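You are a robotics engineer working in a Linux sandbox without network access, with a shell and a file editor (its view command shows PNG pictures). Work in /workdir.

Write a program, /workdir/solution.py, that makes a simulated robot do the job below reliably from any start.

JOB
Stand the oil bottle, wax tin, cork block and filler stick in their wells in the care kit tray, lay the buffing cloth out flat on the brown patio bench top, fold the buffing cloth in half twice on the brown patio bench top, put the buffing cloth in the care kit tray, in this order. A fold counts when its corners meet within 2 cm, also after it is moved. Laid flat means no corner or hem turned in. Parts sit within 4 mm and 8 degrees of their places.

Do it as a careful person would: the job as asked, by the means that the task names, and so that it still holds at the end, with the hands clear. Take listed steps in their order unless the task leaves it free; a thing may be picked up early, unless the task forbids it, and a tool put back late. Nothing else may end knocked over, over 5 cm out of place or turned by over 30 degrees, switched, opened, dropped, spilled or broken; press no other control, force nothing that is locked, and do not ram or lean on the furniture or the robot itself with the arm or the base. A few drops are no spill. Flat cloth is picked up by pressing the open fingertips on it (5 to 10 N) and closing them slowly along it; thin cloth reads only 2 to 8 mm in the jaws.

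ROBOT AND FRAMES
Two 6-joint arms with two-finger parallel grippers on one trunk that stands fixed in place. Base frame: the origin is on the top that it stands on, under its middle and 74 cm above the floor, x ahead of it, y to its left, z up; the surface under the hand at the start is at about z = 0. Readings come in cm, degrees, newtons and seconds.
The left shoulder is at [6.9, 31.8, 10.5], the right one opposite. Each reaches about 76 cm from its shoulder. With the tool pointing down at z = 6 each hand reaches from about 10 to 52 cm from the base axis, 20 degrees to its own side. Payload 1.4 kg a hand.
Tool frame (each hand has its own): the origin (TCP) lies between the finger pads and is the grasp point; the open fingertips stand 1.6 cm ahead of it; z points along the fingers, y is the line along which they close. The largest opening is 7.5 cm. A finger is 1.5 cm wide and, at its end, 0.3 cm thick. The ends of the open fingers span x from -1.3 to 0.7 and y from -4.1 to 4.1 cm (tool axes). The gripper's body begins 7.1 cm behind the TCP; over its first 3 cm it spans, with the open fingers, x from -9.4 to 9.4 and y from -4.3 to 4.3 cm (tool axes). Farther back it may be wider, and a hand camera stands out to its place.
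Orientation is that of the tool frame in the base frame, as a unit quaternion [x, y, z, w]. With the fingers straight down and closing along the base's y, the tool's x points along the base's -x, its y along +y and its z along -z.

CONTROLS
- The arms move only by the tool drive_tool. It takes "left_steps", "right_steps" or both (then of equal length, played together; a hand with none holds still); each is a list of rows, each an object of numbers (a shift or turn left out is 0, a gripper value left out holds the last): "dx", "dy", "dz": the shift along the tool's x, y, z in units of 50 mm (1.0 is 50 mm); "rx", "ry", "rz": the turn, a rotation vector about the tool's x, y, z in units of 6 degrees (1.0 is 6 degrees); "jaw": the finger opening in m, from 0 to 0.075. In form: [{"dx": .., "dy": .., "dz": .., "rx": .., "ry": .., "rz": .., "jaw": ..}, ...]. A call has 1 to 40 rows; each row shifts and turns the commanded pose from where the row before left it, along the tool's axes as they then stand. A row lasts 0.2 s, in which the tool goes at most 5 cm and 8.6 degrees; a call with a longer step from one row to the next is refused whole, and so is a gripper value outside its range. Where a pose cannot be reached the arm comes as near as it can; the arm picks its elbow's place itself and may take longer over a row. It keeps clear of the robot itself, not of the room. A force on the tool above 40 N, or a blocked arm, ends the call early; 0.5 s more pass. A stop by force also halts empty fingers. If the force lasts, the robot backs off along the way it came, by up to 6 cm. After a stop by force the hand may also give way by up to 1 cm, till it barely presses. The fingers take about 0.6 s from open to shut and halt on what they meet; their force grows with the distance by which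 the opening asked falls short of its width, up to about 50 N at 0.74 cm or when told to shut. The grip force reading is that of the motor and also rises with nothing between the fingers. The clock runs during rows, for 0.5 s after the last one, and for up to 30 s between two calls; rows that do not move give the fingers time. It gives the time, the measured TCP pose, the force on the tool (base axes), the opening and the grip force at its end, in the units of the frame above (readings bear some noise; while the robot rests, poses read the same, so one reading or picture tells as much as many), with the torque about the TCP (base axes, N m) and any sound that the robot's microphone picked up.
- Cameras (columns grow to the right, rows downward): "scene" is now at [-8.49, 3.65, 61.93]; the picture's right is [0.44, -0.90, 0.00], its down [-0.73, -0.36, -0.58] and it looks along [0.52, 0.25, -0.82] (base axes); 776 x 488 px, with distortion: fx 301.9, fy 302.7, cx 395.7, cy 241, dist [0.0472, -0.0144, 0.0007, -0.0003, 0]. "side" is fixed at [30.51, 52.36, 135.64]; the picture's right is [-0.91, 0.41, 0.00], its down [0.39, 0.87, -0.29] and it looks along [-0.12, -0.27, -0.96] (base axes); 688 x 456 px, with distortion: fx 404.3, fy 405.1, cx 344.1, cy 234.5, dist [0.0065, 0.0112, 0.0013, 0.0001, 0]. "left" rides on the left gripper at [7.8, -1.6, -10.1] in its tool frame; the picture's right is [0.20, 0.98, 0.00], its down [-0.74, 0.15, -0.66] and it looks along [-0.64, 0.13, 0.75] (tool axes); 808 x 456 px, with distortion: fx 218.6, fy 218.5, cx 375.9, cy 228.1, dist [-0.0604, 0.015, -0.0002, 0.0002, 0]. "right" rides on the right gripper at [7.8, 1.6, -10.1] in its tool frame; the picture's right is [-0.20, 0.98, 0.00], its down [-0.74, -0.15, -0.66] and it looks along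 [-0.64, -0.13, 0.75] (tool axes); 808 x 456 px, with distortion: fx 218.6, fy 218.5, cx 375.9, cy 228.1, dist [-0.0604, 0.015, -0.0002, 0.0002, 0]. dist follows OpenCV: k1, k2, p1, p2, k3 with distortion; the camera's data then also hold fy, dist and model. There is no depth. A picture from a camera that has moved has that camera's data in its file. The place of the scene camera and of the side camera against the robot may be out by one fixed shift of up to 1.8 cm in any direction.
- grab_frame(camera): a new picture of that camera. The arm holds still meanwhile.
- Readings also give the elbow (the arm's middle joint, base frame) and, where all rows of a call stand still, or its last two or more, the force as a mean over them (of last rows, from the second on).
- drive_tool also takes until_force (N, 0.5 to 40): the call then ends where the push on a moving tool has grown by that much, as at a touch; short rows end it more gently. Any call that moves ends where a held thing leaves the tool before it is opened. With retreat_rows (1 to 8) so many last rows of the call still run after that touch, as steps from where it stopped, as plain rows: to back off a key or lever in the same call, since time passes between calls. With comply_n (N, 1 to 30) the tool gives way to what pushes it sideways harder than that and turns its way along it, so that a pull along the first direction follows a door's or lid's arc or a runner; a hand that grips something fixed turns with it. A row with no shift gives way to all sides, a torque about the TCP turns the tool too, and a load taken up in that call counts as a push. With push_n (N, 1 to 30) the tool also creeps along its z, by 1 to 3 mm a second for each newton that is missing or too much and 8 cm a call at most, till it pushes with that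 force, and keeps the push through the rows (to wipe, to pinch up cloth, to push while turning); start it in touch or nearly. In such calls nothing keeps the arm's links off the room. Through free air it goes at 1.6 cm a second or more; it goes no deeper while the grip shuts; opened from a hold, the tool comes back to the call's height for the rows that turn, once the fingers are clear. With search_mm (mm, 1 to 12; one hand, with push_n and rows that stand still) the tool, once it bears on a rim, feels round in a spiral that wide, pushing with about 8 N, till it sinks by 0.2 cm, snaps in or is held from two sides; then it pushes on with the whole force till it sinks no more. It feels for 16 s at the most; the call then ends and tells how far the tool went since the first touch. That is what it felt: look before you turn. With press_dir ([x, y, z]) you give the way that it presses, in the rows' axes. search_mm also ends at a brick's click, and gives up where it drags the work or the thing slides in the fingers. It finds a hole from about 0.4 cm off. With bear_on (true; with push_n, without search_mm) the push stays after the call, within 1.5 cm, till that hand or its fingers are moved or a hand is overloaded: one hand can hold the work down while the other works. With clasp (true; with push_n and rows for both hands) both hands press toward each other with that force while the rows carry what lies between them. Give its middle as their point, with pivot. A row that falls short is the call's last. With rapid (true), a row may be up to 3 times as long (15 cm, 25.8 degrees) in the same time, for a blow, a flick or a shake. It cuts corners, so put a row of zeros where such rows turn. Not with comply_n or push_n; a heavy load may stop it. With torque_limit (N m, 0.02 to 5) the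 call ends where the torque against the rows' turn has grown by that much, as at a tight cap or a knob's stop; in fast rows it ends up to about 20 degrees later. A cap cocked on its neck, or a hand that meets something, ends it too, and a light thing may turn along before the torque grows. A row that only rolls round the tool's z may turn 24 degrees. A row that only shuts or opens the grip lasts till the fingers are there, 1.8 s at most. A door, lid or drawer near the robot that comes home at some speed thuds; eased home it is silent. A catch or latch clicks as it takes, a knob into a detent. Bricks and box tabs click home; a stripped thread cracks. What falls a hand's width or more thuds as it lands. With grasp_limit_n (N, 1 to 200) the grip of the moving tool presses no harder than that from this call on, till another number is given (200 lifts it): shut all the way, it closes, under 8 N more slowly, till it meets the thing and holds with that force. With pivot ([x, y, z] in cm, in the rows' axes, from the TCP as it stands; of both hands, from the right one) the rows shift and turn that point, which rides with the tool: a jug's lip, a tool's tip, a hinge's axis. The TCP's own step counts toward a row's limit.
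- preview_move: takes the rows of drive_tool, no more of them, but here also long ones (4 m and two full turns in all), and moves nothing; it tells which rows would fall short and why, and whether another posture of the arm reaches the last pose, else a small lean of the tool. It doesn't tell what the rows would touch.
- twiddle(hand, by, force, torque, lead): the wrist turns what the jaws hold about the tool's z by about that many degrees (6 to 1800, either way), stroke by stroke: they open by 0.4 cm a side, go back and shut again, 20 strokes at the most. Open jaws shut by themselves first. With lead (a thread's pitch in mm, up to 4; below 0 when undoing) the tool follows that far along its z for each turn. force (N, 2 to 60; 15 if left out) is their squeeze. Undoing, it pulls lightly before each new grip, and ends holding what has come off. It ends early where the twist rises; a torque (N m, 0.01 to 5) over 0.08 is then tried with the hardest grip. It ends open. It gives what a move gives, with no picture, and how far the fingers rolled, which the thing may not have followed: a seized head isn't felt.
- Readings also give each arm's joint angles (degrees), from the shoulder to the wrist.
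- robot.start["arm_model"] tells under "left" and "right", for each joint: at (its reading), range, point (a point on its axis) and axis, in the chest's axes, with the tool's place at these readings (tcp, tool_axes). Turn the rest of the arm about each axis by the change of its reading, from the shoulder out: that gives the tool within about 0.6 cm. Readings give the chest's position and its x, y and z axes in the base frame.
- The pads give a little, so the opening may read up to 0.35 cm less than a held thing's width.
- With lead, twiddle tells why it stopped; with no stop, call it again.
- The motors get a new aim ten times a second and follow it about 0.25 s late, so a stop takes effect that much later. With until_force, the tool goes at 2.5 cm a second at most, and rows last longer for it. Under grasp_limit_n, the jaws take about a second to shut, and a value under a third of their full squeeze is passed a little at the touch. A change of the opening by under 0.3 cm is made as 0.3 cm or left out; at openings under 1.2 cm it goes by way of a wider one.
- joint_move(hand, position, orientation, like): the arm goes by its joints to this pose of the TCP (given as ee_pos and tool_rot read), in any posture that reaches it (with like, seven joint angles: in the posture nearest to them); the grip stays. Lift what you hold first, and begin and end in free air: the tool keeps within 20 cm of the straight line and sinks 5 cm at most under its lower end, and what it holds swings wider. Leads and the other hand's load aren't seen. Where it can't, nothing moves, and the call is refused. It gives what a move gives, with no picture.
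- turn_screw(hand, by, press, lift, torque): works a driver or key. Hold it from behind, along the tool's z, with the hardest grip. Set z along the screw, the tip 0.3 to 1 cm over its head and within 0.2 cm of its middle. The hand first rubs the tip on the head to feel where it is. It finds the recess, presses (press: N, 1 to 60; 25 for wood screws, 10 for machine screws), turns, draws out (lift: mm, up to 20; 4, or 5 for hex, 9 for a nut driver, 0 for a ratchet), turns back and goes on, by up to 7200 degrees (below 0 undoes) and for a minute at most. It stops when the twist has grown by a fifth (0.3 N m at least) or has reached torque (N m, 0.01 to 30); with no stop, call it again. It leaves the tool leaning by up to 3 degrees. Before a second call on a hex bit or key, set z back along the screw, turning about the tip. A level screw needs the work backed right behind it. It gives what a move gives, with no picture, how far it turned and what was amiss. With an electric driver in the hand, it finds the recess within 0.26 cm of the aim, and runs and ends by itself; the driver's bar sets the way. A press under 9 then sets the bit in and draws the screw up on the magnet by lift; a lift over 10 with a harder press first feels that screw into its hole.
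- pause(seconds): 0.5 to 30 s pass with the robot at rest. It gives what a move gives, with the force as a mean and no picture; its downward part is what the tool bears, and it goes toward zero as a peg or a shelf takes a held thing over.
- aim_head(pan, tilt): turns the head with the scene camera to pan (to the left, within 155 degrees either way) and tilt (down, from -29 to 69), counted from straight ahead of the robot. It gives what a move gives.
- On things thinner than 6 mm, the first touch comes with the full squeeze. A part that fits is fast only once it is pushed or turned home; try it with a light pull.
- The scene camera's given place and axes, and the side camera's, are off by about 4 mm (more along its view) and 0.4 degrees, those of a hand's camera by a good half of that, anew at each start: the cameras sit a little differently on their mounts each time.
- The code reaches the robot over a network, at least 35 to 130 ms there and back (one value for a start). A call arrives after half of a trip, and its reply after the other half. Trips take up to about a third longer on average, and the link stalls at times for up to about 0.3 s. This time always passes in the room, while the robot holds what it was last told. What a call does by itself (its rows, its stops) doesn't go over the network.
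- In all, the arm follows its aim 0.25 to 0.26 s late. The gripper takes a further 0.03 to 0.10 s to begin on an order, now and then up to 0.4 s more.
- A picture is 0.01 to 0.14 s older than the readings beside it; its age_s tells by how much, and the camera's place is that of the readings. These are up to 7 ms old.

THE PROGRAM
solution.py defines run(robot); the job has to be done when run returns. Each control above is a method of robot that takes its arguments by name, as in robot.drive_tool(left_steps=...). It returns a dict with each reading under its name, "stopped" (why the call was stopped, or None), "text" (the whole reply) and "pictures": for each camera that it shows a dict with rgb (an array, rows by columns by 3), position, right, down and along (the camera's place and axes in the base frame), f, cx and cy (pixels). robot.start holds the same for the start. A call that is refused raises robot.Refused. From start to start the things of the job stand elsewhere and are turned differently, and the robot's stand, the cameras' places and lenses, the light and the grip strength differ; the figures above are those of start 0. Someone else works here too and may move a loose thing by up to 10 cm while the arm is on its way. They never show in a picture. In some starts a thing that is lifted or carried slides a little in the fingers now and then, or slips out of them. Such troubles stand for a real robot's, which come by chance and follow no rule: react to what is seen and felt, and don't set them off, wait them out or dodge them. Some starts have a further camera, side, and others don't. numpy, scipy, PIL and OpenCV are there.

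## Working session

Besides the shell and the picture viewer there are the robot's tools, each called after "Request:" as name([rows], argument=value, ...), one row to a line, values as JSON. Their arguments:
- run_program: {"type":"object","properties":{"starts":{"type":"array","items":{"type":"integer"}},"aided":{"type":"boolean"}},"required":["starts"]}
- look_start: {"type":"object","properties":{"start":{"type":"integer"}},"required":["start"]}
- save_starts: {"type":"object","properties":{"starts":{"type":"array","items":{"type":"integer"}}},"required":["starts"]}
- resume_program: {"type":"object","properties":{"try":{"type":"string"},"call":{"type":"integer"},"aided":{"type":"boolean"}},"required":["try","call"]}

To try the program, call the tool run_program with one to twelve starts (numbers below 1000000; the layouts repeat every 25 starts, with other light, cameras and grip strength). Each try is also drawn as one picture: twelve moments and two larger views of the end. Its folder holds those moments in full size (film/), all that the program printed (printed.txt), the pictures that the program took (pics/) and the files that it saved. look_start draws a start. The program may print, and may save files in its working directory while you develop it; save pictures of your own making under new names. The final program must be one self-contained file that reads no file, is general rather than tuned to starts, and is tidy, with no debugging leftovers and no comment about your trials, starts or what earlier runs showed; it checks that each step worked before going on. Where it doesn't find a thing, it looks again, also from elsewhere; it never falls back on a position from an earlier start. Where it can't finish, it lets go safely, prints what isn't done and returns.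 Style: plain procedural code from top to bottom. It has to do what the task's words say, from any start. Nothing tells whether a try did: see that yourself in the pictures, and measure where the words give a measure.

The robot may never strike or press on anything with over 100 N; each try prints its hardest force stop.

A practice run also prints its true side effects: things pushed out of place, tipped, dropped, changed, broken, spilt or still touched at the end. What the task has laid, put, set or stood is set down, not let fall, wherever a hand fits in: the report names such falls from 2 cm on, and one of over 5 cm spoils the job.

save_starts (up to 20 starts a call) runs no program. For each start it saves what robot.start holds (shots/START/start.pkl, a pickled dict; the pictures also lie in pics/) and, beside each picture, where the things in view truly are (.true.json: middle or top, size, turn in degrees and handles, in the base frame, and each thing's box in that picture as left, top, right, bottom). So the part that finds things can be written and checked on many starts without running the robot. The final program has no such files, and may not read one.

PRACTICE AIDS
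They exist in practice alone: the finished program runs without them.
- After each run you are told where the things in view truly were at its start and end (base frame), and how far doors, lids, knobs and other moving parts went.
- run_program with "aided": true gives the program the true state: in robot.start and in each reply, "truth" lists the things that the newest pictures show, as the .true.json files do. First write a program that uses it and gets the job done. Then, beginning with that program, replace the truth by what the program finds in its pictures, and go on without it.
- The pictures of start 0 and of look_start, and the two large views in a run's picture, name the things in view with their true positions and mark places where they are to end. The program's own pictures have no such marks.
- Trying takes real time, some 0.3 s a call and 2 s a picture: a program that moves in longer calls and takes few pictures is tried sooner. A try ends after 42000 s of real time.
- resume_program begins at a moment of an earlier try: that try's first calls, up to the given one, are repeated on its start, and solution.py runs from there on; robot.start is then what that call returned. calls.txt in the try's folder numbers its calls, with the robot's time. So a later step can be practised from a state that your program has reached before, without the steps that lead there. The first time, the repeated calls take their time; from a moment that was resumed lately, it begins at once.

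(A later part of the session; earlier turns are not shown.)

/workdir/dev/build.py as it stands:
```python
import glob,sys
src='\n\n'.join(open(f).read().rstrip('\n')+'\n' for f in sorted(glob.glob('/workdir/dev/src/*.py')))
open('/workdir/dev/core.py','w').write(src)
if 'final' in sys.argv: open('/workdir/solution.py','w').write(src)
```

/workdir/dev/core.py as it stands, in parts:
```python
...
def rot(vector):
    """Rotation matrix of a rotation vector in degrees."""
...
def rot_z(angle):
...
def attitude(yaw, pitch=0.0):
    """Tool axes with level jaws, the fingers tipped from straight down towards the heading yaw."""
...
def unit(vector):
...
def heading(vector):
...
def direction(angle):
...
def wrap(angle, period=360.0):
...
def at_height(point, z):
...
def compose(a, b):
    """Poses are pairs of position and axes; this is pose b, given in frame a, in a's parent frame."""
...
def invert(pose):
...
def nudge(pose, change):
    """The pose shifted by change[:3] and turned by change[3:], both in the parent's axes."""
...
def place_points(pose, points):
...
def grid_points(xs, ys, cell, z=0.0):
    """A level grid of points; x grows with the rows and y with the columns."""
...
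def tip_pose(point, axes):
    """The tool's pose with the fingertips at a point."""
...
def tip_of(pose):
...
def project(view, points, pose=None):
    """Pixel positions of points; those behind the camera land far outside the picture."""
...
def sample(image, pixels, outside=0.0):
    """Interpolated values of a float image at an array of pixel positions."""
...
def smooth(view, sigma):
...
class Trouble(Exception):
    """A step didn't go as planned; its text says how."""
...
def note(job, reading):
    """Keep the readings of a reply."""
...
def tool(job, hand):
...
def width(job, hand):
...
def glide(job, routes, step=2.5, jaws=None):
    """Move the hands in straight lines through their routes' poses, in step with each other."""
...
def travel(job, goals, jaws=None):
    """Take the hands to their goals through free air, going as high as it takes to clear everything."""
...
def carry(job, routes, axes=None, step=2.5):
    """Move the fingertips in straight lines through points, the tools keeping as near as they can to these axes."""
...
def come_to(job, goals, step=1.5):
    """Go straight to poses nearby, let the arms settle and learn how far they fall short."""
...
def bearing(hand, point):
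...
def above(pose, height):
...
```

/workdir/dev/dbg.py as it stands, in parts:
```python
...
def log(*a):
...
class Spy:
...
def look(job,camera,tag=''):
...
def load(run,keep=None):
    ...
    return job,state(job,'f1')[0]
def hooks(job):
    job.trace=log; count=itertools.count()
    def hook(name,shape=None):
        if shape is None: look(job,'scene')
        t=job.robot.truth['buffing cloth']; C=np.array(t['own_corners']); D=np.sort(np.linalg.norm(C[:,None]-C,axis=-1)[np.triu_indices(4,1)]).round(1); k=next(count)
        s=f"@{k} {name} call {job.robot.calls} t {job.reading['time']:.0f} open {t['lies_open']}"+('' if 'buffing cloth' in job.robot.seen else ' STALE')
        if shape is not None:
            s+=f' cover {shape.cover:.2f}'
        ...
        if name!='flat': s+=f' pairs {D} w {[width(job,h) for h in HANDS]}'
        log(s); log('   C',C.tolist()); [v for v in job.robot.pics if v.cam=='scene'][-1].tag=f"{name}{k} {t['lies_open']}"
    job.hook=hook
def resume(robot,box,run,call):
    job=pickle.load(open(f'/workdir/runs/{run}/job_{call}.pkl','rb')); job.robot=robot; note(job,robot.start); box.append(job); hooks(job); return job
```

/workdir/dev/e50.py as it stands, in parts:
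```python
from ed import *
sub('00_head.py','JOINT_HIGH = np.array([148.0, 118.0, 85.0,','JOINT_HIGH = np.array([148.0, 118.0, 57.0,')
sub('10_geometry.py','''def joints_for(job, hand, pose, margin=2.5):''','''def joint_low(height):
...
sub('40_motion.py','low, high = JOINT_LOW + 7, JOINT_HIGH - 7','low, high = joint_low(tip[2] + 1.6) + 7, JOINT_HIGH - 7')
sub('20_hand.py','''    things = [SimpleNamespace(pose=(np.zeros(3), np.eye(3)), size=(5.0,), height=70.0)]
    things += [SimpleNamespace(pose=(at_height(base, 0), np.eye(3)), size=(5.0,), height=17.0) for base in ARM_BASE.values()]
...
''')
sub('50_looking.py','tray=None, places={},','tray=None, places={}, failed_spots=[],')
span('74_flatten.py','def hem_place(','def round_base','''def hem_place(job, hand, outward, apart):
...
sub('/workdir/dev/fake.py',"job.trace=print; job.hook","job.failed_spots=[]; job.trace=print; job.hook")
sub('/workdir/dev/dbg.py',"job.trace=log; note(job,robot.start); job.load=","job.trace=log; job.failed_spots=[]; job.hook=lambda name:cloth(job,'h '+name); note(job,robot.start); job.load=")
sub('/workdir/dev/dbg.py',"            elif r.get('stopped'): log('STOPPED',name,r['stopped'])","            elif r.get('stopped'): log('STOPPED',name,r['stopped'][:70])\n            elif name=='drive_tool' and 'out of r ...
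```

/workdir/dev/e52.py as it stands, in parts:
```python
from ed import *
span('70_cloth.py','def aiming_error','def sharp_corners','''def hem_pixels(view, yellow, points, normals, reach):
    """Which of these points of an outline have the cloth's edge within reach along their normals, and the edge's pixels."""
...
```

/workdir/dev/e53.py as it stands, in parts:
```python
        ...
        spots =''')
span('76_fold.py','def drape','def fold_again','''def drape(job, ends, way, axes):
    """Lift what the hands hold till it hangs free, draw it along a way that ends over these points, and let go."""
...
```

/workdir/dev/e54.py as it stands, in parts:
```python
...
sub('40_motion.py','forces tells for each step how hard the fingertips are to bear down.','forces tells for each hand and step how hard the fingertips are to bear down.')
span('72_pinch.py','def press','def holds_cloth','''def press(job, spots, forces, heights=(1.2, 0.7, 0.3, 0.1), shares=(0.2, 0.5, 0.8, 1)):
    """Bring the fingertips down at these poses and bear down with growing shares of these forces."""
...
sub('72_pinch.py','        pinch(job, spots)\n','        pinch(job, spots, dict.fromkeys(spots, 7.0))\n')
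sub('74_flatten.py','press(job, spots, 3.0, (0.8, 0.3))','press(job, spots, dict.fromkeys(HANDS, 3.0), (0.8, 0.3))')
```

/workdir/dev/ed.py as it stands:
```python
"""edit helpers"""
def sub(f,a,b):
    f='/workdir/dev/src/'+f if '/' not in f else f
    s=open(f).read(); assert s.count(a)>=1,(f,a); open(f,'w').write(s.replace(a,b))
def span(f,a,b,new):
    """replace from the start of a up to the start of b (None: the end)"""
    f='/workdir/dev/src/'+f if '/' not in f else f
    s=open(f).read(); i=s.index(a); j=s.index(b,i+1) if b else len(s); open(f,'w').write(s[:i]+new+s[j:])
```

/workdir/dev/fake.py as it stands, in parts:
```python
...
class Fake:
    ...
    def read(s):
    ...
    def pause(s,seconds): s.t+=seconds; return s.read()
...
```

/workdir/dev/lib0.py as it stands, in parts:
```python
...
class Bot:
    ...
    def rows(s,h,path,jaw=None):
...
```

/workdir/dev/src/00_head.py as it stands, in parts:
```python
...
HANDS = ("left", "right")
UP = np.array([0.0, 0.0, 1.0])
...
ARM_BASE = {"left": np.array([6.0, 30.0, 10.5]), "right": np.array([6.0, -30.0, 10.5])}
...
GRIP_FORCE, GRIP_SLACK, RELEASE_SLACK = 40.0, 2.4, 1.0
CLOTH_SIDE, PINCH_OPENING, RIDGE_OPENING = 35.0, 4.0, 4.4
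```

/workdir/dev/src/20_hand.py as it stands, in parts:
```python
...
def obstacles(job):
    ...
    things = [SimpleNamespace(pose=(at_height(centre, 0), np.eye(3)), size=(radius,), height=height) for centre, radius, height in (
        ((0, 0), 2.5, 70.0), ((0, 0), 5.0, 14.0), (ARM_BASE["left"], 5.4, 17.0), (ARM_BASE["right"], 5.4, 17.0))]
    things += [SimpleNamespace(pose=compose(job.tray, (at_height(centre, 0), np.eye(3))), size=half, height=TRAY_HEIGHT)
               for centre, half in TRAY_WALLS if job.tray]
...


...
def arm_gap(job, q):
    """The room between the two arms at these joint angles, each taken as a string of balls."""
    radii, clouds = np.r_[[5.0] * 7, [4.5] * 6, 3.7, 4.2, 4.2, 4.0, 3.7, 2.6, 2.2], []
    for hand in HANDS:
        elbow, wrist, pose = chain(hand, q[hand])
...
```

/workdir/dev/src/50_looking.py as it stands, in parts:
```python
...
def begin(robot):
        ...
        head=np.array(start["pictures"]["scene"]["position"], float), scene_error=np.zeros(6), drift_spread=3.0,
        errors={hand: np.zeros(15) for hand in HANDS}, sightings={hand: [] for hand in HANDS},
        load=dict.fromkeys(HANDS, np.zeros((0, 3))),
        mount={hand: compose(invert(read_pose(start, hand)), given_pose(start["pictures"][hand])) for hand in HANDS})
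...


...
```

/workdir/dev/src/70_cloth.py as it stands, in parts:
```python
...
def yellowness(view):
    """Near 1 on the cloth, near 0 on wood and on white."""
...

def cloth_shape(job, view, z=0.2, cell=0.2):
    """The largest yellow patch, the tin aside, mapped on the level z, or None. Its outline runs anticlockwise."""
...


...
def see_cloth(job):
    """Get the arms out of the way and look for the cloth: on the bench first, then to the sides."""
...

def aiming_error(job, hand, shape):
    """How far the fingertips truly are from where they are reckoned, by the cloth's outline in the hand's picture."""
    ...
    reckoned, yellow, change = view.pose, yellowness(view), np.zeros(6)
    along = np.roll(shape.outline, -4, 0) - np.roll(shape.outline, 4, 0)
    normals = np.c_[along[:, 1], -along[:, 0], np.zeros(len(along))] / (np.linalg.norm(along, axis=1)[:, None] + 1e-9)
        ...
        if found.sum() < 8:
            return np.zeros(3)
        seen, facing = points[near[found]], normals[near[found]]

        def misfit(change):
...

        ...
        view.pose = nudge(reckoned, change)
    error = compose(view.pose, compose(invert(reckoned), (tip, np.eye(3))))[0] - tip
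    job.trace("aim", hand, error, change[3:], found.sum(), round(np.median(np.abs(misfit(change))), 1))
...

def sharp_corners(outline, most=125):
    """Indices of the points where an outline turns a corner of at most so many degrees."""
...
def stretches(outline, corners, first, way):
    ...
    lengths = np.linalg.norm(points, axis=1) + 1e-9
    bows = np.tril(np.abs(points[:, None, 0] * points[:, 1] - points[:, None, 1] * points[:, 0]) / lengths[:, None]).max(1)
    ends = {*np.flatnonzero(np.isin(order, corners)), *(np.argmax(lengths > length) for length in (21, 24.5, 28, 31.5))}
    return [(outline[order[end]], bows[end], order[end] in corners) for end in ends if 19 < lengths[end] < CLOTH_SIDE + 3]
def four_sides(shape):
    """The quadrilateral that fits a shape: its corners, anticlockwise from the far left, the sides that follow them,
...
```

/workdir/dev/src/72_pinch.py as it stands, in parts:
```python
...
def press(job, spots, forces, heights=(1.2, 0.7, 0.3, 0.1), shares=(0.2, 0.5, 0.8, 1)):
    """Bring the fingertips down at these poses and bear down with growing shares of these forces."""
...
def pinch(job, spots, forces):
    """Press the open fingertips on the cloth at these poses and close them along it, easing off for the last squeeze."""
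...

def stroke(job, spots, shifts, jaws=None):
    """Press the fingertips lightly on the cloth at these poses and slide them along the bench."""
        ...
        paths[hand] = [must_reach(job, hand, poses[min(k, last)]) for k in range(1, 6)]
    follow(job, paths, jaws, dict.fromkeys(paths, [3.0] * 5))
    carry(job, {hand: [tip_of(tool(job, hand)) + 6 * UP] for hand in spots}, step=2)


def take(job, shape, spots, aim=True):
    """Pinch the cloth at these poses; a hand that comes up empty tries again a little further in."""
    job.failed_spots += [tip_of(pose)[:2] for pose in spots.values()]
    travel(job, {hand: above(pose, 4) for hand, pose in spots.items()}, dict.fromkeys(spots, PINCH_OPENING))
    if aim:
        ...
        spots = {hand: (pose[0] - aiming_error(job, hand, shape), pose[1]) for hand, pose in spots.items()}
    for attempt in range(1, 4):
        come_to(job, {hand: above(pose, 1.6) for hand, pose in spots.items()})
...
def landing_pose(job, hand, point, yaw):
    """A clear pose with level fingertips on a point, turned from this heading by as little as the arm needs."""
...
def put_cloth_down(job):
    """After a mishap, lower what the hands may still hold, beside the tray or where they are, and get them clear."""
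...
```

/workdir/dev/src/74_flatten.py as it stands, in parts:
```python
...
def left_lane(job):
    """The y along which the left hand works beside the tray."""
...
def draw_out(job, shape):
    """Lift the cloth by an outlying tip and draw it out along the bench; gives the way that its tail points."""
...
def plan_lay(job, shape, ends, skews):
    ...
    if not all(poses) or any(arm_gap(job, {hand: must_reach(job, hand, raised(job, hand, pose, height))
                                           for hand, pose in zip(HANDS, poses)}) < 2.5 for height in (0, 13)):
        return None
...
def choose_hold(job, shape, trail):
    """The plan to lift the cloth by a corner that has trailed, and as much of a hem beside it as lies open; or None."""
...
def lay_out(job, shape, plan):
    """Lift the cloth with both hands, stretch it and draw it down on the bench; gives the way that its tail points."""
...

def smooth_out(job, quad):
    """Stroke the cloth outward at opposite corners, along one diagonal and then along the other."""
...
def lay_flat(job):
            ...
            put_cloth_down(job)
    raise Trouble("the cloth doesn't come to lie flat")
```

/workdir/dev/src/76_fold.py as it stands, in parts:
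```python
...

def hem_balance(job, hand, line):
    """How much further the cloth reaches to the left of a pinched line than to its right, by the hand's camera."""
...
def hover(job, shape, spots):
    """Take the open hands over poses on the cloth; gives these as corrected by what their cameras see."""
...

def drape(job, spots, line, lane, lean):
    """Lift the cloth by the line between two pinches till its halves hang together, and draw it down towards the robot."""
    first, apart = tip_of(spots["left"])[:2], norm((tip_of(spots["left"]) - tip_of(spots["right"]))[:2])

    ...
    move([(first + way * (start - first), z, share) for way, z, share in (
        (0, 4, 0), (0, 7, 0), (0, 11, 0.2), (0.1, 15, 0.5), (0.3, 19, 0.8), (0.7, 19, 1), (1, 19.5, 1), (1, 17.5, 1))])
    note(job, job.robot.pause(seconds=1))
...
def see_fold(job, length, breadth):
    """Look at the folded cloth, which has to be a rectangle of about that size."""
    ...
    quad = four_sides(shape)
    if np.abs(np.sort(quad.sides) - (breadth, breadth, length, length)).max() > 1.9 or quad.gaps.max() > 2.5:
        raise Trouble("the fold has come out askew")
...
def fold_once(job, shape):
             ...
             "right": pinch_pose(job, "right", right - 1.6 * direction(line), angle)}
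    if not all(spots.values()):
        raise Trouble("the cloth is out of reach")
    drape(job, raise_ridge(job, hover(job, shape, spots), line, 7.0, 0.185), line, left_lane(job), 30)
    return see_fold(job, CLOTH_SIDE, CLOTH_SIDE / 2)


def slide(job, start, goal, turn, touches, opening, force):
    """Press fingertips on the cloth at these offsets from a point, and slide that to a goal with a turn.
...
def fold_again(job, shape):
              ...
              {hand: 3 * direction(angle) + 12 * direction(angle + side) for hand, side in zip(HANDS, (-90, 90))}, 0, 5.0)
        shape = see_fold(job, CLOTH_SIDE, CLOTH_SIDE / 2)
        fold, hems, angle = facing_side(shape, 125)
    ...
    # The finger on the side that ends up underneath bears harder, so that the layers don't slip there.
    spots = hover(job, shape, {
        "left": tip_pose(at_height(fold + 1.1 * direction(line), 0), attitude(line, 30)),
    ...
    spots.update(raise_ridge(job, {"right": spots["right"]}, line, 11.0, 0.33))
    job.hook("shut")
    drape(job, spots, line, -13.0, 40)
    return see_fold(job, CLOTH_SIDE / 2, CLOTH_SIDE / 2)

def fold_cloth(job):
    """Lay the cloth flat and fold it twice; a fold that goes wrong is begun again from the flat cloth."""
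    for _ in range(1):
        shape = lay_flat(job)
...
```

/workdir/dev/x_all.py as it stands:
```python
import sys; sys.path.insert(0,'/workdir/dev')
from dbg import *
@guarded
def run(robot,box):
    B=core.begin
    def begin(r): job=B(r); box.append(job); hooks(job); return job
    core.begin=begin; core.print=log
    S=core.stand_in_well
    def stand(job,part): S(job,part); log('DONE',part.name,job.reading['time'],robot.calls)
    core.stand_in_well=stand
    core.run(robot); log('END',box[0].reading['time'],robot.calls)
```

View /workdir/dev/m1.png

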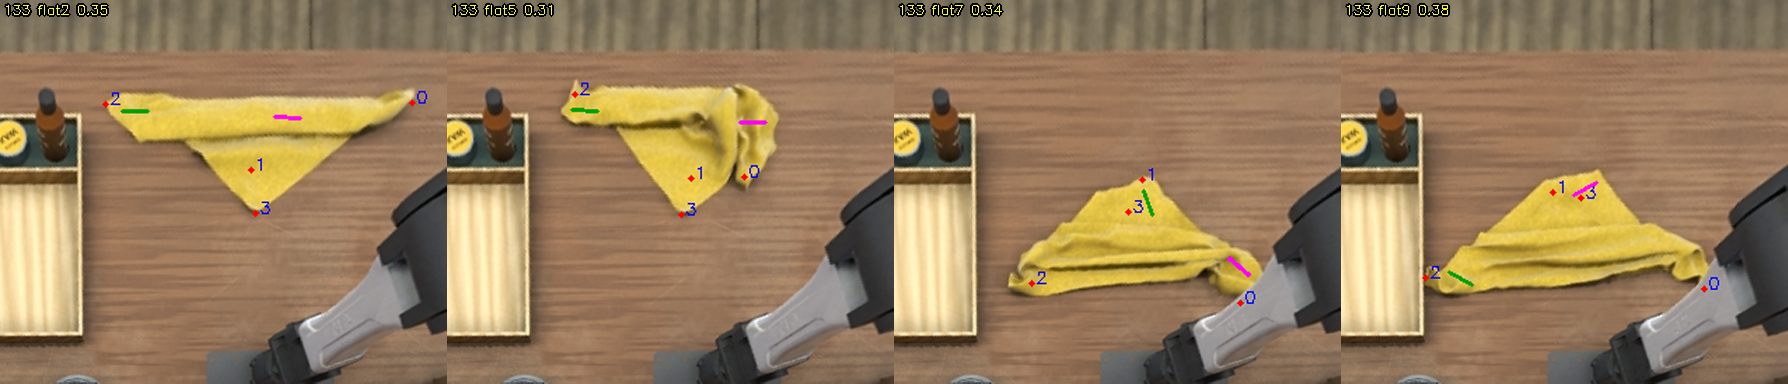

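```bash
cd /workdir/dev
python3 - <<'E'
from ed import *
sub('20_hand.py','(ARM_BASE["left"], 5.4, 17.0), (ARM_BASE["right"], 5.4, 17.0)','(ARM_BASE["left"], 6.1, 17.0), (ARM_BASE["right"], 6.1, 17.0)')
sub('20_hand.py','np.r_[[5.0] * 7, [4.5] * 6, 3.7','np.r_[[5.0] * 7, 7.0, 6.5, 5.5, [4.5] * 3, 3.7')
sub('70_cloth.py','def cloth_shape(','''def cloth_hue(view):
    """Like yellowness, but for close views, in which the cloth turns pale where it is seen at a slant."""
    r, g, b = cv2.split(smooth(view, 0.7))
    hue, sure = (g - b) / (np.abs(r - b) + 6), yellowness(view) > 0.9
    return np.clip(1 + (hue - (np.median(hue[sure]) if sure.any() else 0.7)) / 0.24, 0, 1) * (g - b > 0.14 * (g + b))


def cloth_shape(''')
span('70_cloth.py','def aiming_error(','    along = np.roll(shape.outline, -4','''def aim_by_cloth(job, hand, shape):
    """Correct where the fingertips are reckoned to be, by the cloth's outline in the hand's picture."""
    job.errors[hand][6:9] -= job.aim[hand]
    job.aim[hand] = np.zeros(3)
    view, tip = look(job, hand), tip_of(tool(job, hand))
    reckoned, yellow, change = view.pose, cloth_hue(view), np.zeros(6)
''')
sub('70_cloth.py','            return np.zeros(3)\n','            return\n')
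span('70_cloth.py','    error = compose(view.pose','def sharp_corners','''    job.aim[hand] = at_height(compose(view.pose, compose(invert(reckoned), (tip, np.eye(3))))[0] - tip, 0)
    job.errors[hand][6:9] += job.aim[hand]
    job.trace("aim", hand, job.aim[hand], change[2:], found.sum(), round(np.median(np.abs(misfit(change))), 1))


def cloth_reach(job, hand, line):
    """How far the cloth reaches to the left and to the right of a line through the fingertips, by the hand's camera."""
    view, frame = look(job, hand), (at_height(tip_of(tool(job, hand)), 0.2), rot_z(line))
    band, yellow = grid_points((0, 4), (8, 23), 0.1) * (1 if hand == "left" else -1, 1, 1), cloth_hue(view)
    inside = [sample(yellow, project(view, place_points(frame, band * (1, side, 1)))) > 0.5 for side in (1, -1)]
    return [8 + 0.1 * np.median(np.cumprod(rows | np.roll(rows, -6, 1) & (np.arange(rows.shape[1]) < 140), 1).sum(1)) for rows in inside]


''')
span('70_cloth.py','    bows = np.tril(','    ends = {','''    inward = way * np.tril(points[:, None, 0] * points[:, 1] - points[:, None, 1] * points[:, 0]) / lengths[:, None]
    bows = np.maximum(-inward, inward / 2).max(1)
''')
sub('50_looking.py','sightings={hand: [] for hand in HANDS},','sightings={hand: [] for hand in HANDS},\n        aim=dict.fromkeys(HANDS, np.zeros(3)),')
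span('72_pinch.py','    travel(job, {hand: above(pose, 4) for hand, pose in spots.items()}, dict.fromkeys(spots, PINCH_OPENING))','    for attempt in range(1, 4):','''    hover(job, shape if aim else None, spots, PINCH_OPENING)
''')
sub('72_pinch.py','def take(','''def hover(job, shape, spots, opening):
    """Take the hands over poses on the cloth, and let their cameras correct their aim by its shape, if that is given."""
    travel(job, {hand: above(pose, 4) for hand, pose in spots.items()}, dict.fromkeys(spots, opening))
    if shape:
        note(job, job.robot.pause(seconds=0.5))
        for hand in spots:
            aim_by_cloth(job, hand, shape)


def take(''')
span('76_fold.py','def hem_balance(','def drape(','''def centre_on(job, shape, spots, line):
    """Hover over poses on a line across the cloth; gives them shifted to where it reaches equally far on both sides."""
    hover(job, shape, spots, RIDGE_OPENING)
    centred = {}
    for hand, (position, axes) in spots.items():
        left, right = cloth_reach(job, hand, line)
        across = at_height(direction(line + 90), 0)
        shift = (tip_of(tool(job, hand)) - tip_of(spots[hand])) @ across + (left - right) / 2
        job.trace("  centre", hand, round(left, 1), round(right, 1), round(shift, 1))
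        centred[hand] = position + across * shift * (abs(shift) < 1.2 and abs(left + right - CLOTH_SIDE) < 2), axes
    return centred


def raise_ridge(job, spots, force, thickness):
    """Pinch up the cloth at these poses, where each hand has to come to hold that thickness."""
    come_to(job, {hand: above(pose, 1.6) for hand, pose in spots.items()})
    pinch(job, spots, dict.fromkeys(spots, force))
    if min(width(job, hand) for hand in spots) < thickness:
        raise Trouble("the fingers don't get hold of the cloth's middle")


def check_halves(job, spots, line):
    """Lift the pinched line a little; the cloth has to slope down from it equally far on both sides."""
    carry(job, {hand: [at_height(tip_of(pose), 7)] for hand, pose in spots.items()}, step=2)
    note(job, job.robot.pause(seconds=0.5))
    reach = np.array([cloth_reach(job, hand, line) for hand in HANDS])
    job.trace("  tent", reach.round(1).tolist())
    job.hook("tent")
    if np.abs(reach[:, 0] - reach[:, 1]).max() > 1.9:
        raise Trouble("the cloth isn't held by its middle")


''')
sub('76_fold.py','(0, 4, 0), (0, 7, 0), (0, 11, 0.2)','(0, 11, 0.2)')
sub('76_fold.py','''    first, apart = tip_of(spots["left"])[:2]''','''    check_halves(job, spots, line)
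    first, apart = tip_of(spots["left"])[:2]''')
sub('76_fold.py','(breadth, breadth, length, length)).max() > 1.9','(breadth, breadth, length, length)).max() > 2.2')
sub('76_fold.py','''    drape(job, raise_ridge(job, hover(job, shape, spots), line, 7.0, 0.185), line, left_lane(job), 30)
    return see_fold(job, CLOTH_SIDE, CLOTH_SIDE / 2)''','''    spots = centre_on(job, shape, spots, line)
    # Bearing down draws the far-stretched left arm back a little.
    spots["left"] = nudge(spots["left"], (0.45, 0, 0, 0, 0, 0))
    raise_ridge(job, spots, 7.0, 0.185)
    drape(job, spots, line, left_lane(job), 30)
    return see_fold(job, CLOTH_SIDE, FOLDED_SIDE)''')
sub('76_fold.py','shape = see_fold(job, CLOTH_SIDE, CLOTH_SIDE / 2)','shape = see_fold(job, CLOTH_SIDE, FOLDED_SIDE)')
sub('76_fold.py','see_fold(job, CLOTH_SIDE / 2, CLOTH_SIDE / 2)','see_fold(job, FOLDED_SIDE, FOLDED_SIDE)')
sub('00_head.py','CLOTH_SIDE, PINCH_OPENING, RIDGE_OPENING = 35.0, 4.0, 4.4','CLOTH_SIDE, FOLDED_SIDE, PINCH_OPENING, RIDGE_OPENING = 35.0, 16.8, 4.0, 4.4')
span('76_fold.py','    spots = hover(job, shape, {','    job.hook("shut")','''    spots = centre_on(job, shape, {
        "left": tip_pose(at_height(fold + 1.1 * direction(line), 0), attitude(line, 30)),
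        "right": tip_pose(at_height(hems - 1.9 * direction(line), 0), rot(at_height(-5 * direction(line), 0)) @ attitude(line, -12))}, line)
    raise_ridge(job, {"left": spots["left"]}, 10.0, 0.185)
    come_to(job, {"left": above(spots["left"], 2.5)})
    raise_ridge(job, {"right": spots["right"]}, 11.0, 0.3)
''')
span('74_flatten.py','def smooth_out(','    raise Trouble("the cloth doesn\'t come','''def smooth_out(job, shape, quad):
    """Stroke the cloth outward over each corner, which also lays a bent one down, while the other hand holds the opposite one."""
    for corners in (quad.corners[[1, 3]], quad.corners[[0, 2]]):
        ways = {hand: unit(corner - corners.mean(0)) for hand, corner in zip(HANDS, corners)}
        spots = {hand: landing_pose(job, hand, corner - 5.5 * ways[hand], bearing(hand, corner)) for hand, corner in zip(HANDS, corners)}
        hover(job, shape if corners[0, 0] < corners[1, 0] else None, spots, 1.3)
        for stroking, holding in (HANDS, HANDS[::-1]):
            press(job, spots, {stroking: 2.0, holding: 7.0})
            stroke(job, {stroking: spots[stroking]}, {stroking: 5.8 * ways[stroking]}, force=2.0, rise=2.5)
            glide(job, {stroking: [above(spots[stroking], 2.5)], holding: [above(spots[holding], 2.5)]})


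def lay_flat(job):
    """Lift and lay the cloth, each time by corners that trailed the time before, till it is seen to lie flat.

    When that brings no gain, a hem or corner is tucked under: then the cloth is turned round, or turned over.
    """
    trail, smoothed, best, stalls = np.zeros(2), 0, 0.0, 0
    for _ in range(18):
        try:
            shape = see_cloth(job)
            job.hook("flat", shape)
            best, stalls = (shape.cover, 0) if shape.cover > best + 0.03 else (best, stalls + 1)
            quad = four_sides(shape) if shape.cover > 0.87 else None
            if quad and (quad.sides.min() < 32 or abs(wrap(heading(quad.corners[0] - quad.corners[1]))) > 15):
                quad = None
            if quad and smoothed and quad.gaps.max() < 1.0 and shape.cover > 0.92 and quad.sides.min() > 33.3:
                return shape
            if quad and smoothed < 2 and quad.gaps.max() < 4:
                smoothed += 1
                smooth_out(job, shape, quad)
                continue
            turn_over, smoothed = bool(quad) and quad.gaps.max() >= 1.0, 0
            if stalls >= 3 and 0.55 < shape.cover < 0.87 and best < 0.87:
                trail, best = np.zeros(2), 0.0
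                job.trace("turn round")
                slide(job, shape.middle, np.array([37.0, -22.0]), -80, {"left": 9 * direction(130), "right": -9 * direction(130)}, 0, 5.0)
                continue
            plan = choose_hold(job, shape, np.array([1.0, 0.0]) if turn_over else trail) if shape.middle[1] < 25 else None
            if plan:
                plan.outward &= not turn_over
                job.trace("lay", np.array(plan.ends).round().tolist(), round(plan.yaw), plan.outward, "OVER" * int(turn_over))
            trail = lay_out(job, shape, plan) if plan else draw_out(job, shape)
            job.failed_spots = []
        except Trouble as trouble:
            job.trace("TROUBLE", trouble)
            put_cloth_down(job)
''')
sub('74_flatten.py','zip(HANDS, poses)}) < 2.5 for','zip(HANDS, poses)}) < 3 for')
sub('72_pinch.py','def stroke(job, spots, shifts, jaws=None):','def stroke(job, spots, shifts, jaws=None, force=3.0, rise=6.0):')
sub('72_pinch.py','dict.fromkeys(paths, [3.0] * 5))\n    carry(job, {hand: [tip_of(tool(job, hand)) + 6 * UP]','dict.fromkeys(paths, [force] * 5))\n    carry(job, {hand: [tip_of(tool(job, hand)) + rise * UP]')
sub('76_fold.py','for _ in range(1):','for _ in range(2):')
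sub('dbg.py' if 0 else '76_fold.py','def slide(','def slide(')
E
sed -i "s/job.robot=robot; note(job,robot.start); box.append(job); hooks(job); return job/job.robot=robot; job.aim=getattr(job,'aim',dict.fromkeys(HANDS,np.zeros(3))); note(job,robot.start); box.append(job); hooks(job); return job/" dbg.py; python3 build.py; cat t69.py; cat fake.py
```

```text
from fake import *
import traceback
def rect(c,a,l,b): return [np.array(c)+sx*b/2*direction(a)+sy*l/2*direction(a+90) for sx,sy in ((1,1),(-1,1),(-1,-1),(1,-1))]
for tray in ((27.5,12),(32.5,12),(32.5,22)):
    job=fake_job(); job.robot.Refused=KeyError; job.tray=(np.array([*tray,0.]),np.eye(3)); true_parts(job); job.trace=lambda *a:None; dbg.log=lambda *a:None
    lane=left_lane(job); print('TRAY',tray,lane); f=job.robot
    S=[shape_of(rect((34,lane-15.5),0,35,17.5)),shape_of(rect((37,-21),-65,35,17.5)),shape_of(rect((33,-19),0,17.5,17.5)),shape_of(rect((tray[0]-4,tray[1]-25.8),5,17.5,17.5)),shape_of(rect((tray[0]-4,tray[1]),0,17.5,17.5))]
    def see(job): park(job); return S.pop(0)
    core.see_cloth=see; core.hem_balance=lambda *a:0; core.width=lambda job,h:max(.4,job.reading[h+'_width']); core.look_towards=lambda *a:SimpleNamespace(rgb=np.zeros((9,9,3),np.uint8)); core.follow_tray=lambda *a:0; core.cloth_shape=lambda *a:S.pop(0)
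    def rep(n):
        R=np.concatenate(f.rows); print(' ',n,'calls',len(f.rows),'t',round(f.t),'gap',R[:,6].min().round(1),'clear',R[:,7:9].min(0).round(1),'tilt',R[:,9:].max(0).round(),R[R[:,7].argmin(),:3],R[R[:,8].argmin(),3:6]); f.rows.clear()
    try:
        flat=shape_of(rect((35,lane-15.5),3,35,35)); park(job); smooth_out(job,four_sides(flat)); rep('smooth'); park(job)
        s=core.fold_once(job,flat); rep('fold1'); s=core.fold_again(job,s); rep('fold2'); job.trace=print; core.stow(job,s); rep('stow')
    except Exception: print(traceback.format_exc()[-700:])
"""kinematic stand-in for the robot"""
from dbg import *
class Fake:
    def __init__(s,job):
        s.cmd={h:forward(h,job.q[h]) for h in HANDS}; s.q={h:job.q[h].copy() for h in HANDS}; s.w={h:4. for h in HANDS}; s.t=0; s.calls=0; s.rows=[]; s.pics=[SimpleNamespace(cam='scene')]; s.job=job; s.worst={}
        job.command=dict(s.cmd); job.robot=s; note(job,s.read())
    def read(s):
        r={'text':'','time':s.t,'stopped':None,'head pan, tilt':np.zeros(2)}
        for h,side in zip(HANDS,(-1,1)):
            q=s.q[h]; r[h+'_joint angles']=[side*q[0],q[1],0,q[2]+90,q[3]+90,90-side*q[4],-side*q[5]]; r[h+'_width']=s.w[h]; r[h+'_force']=[0,0,0]
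            r[h+'_ee_pos']=forward(h,q)[0]; r[h+'_tool_rot']=Rotation.from_matrix(forward(h,q)[1]).as_quat()
        return r
    def pause(s,seconds): s.t+=seconds; return s.read()
    def drive_tool(s,left_steps=None,right_steps=None,**k):
        n=len(left_steps or right_steps); s.calls+=1; s.t+=.5+.2*n; rows=[]
        for i in range(n):
            for h,st in zip(HANDS,(left_steps,right_steps)):
                if st:
                    w=st[i]; s.cmd[h]=compose(s.cmd[h],(5*np.array([w.get(k,0) for k in('dx','dy','dz')]),rot(6*np.array([w.get(k,0) for k in('rx','ry','rz')]))))
                    if 'jaw' in w: s.w[h]=max(.24,100*w['jaw'])
            for h in HANDS:
                c=inverse(h,s.cmd[h])
                if c is None: print('BEYOND',h,s.cmd[h][0])
                else: s.q[h]=c-np.clip(c-s.q[h],-FRICTION_LAG,FRICTION_LAG)
            q=s.q; P={h:true_pose(s.job,h,q[h]) for h in HANDS}
            rows.append(np.r_[tip_of(P['left']),tip_of(P['right']),arm_gap(s.job,q),[clearance(s.job,h,[P[h]],s.w[h])[0] for h in HANDS],[math.degrees(math.acos(min(1,-P[h][1][2,2]))) for h in HANDS]])
        s.rows.append(np.array(rows)); return s.read()
def shape_of(poly,cell=.2):
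    ground=grid_points((-25,75),(-75,100),cell,.2); mask=np.zeros(ground.shape[:2],np.uint8)
    cv2.fillPoly(mask,[np.round((np.array(poly)-ground[0,0,:2])/cell).astype(np.int32)[:,::-1]],1)
    contour=cv2.findContours(mask,cv2.RETR_EXTERNAL,cv2.CHAIN_APPROX_NONE)[0][0]; points=ground[mask>0][:,:2]
    return SimpleNamespace(outline=ground[contour[:,0,1],contour[:,0,0],:2],points=points,middle=points.mean(0),cover=len(points)*(cell/35)**2,cell=cell,origin=ground[0,0,:2],level=.2,depth=cv2.distanceTransform(mask,cv2.DIST_L2,5)*cell)
def fake_job(run='033_start3'):
    job=pickle.load(open(f'/workdir/runs/{run}/job_parts.pkl','rb')); job.failed_spots=[]; job.trace=print; job.hook=lambda *a:None; Fake(job); return job
core.stretch=lambda job:hands_apart(job)
core.aiming_error=lambda *a:np.zeros(3)
import dbg; dbg.log=print
```

```bash
cd /workdir/dev; sed -i "s/core.aiming_error=lambda \*a:np.zeros(3)/core.aim_by_cloth=lambda *a:None; core.cloth_reach=lambda *a:[17.5,17.5]/" fake.py; sed -i "s/smooth_out(job,four_sides(flat))/smooth_out(job,flat,four_sides(flat))/; s/flat=shape_of(rect((35,lane-15.5),3,35,35))/flat=shape_of(rect((38.5,lane-15.5),3,35,35))/" t69.py; python3 t69.py; cat > t83.py <<'E'
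from show import *
for d in sorted(glob.glob(f'/workdir/runs/116*')):
    job,V=load(d.split('/')[-1],lambda v:v.cam in HANDS and v.tag)
    for v in V:
        core.look=lambda j,h:v; job.q[v.cam]=v.q; print(v.tag,v.cam,np.round(core.cloth_reach(job,v.cam,-92),1),end=' | ')
E
python3 t83.py
```

```text
TRAY (27.5, 12) -6.800000000000001
  smooth calls 18 t 36 gap 5.3 clear [-0.9  2.3] tilt [37. 29.] [48.77 -6.25 -4.46] [ 51.85 -35.14  -2.2 ]
Traceback (most recent call last):
  File "/workdir/dev/t69.py", line 14, in <module>
    s=core.fold_once(job,flat); rep('fold1'); s=core.fold_again(job,s); rep('fold2'); job.trace=print; core.stow(job,s); rep('stow')
  File "/workdir/dev/core.py", line 1976, in fold_once
    raise Trouble("the cloth is out of reach")
core.Trouble: the cloth is out of reach

TRAY (32.5, 12) -6.800000000000001
  smooth calls 18 t 36 gap 5.2 clear [-0.9  2.3] tilt [38. 29.] [48.88 -6.44 -4.35] [ 51.85 -35.14  -2.2 ]
  fold1 calls 13 t 78 gap 12.7 clear [1.8 3.1] tilt [45. 30.] [37.15 -5.61 -2.43] [ 38.19 -37.49  -1.4 ]
  fold2 calls 23 t 145 gap 3.6 clear [-0.9  1. ] tilt [52. 37.] [ 31.34 -10.34  -4.87] [ 40.23 -28.65  -2.63]
  stow calls 15 t 188 gap 18.9 clear [0.9 3.7] tilt [30. 30.] [27.84 -5.48 -1.88] [ 32.52 -18.79  -0.86]
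TRAY (32.5, 22) -3.0
  smooth calls 18 t 36 gap 6.1 clear [0.2 1.7] tilt [30. 29.] [49.07 -2.75 -3.8 ] [ 21.81 -37.05  -0.09]
  fold1 calls 13 t 76 gap 12.7 clear [2.2 3.1] tilt [41. 30.] [37.25 -2.14 -2.16] [ 38.24 -33.82  -1.34]
  fold2 calls 23 t 143 gap 4.6 clear [-0.9  1. ] tilt [52. 37.] [ 31.34 -10.34  -4.86] [ 40.23 -28.65  -2.63]
  stow calls 15 t 187 gap 27.9 clear [1.1 3.3] tilt [30. 30.] [27.8   4.37 -1.3 ] [28.58 -4.45 -1.15]
over left [19.1 17.5] | over right [17.5 17.9] | press left [18.8 16.8] | press right [17.5 17.5] | half left [17.6 15.1] | half right [16.1 15.9] | shut left [17.7 15. ] | shut right [16.1 16. ] | z3 left [17.1 14.4] | z3 right [15.9 15.4] | z7 left [15.3 12.3] | z7 right [13.5 13.3] | z12 left [11.  8.] | z12 right [9.  8.7] | z19 left [8. 8.] | z19 right [8. 8.] | 
```

```bash
cd /workdir/dev; python3 - <<'E'
from ed import *
sub('76_fold.py','''    if not all(spots.values()):
        raise''','''    if not all(spots.values()):
        slide(job, shape.middle, shape.middle - (0, 3), 0, {"right": 14 * direction(line)}, 7.5, 5.0)
        raise''')
E
python3 build.py; python3 t69.py | head -9; python3 - <<'E'
s=open('/workdir/dev/dbg.py').read()
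s=s.replace("""        log(s); log('   C',C.tolist());""","""        if name=='flat' and job.reading['time']>LIMIT[0]: log(s); raise KeyError('time')
        log(s); log('   C',C.tolist());""").replace("def hooks(job):","LIMIT=[1150]\ndef hooks(job):")
open('/workdir/dev/dbg.py','w').write(s)
E
cp x_all.py ../solution.py
```

```text
TRAY (27.5, 12) -6.800000000000001
  smooth calls 18 t 36 gap 5.3 clear [-0.9  2.3] tilt [37. 29.] [48.77 -6.25 -4.46] [ 51.85 -35.14  -2.2 ]
Traceback (most recent call last):
  File "/workdir/dev/t69.py", line 14, in <module>
    s=core.fold_once(job,flat); rep('fold1'); s=core.fold_again(job,s); rep('fold2'); job.trace=print; core.stow(job,s); rep('stow')
  File "/workdir/dev/core.py", line 1977, in fold_once
    raise Trouble("the cloth is out of reach")
core.Trouble: the cloth is out of reach
```

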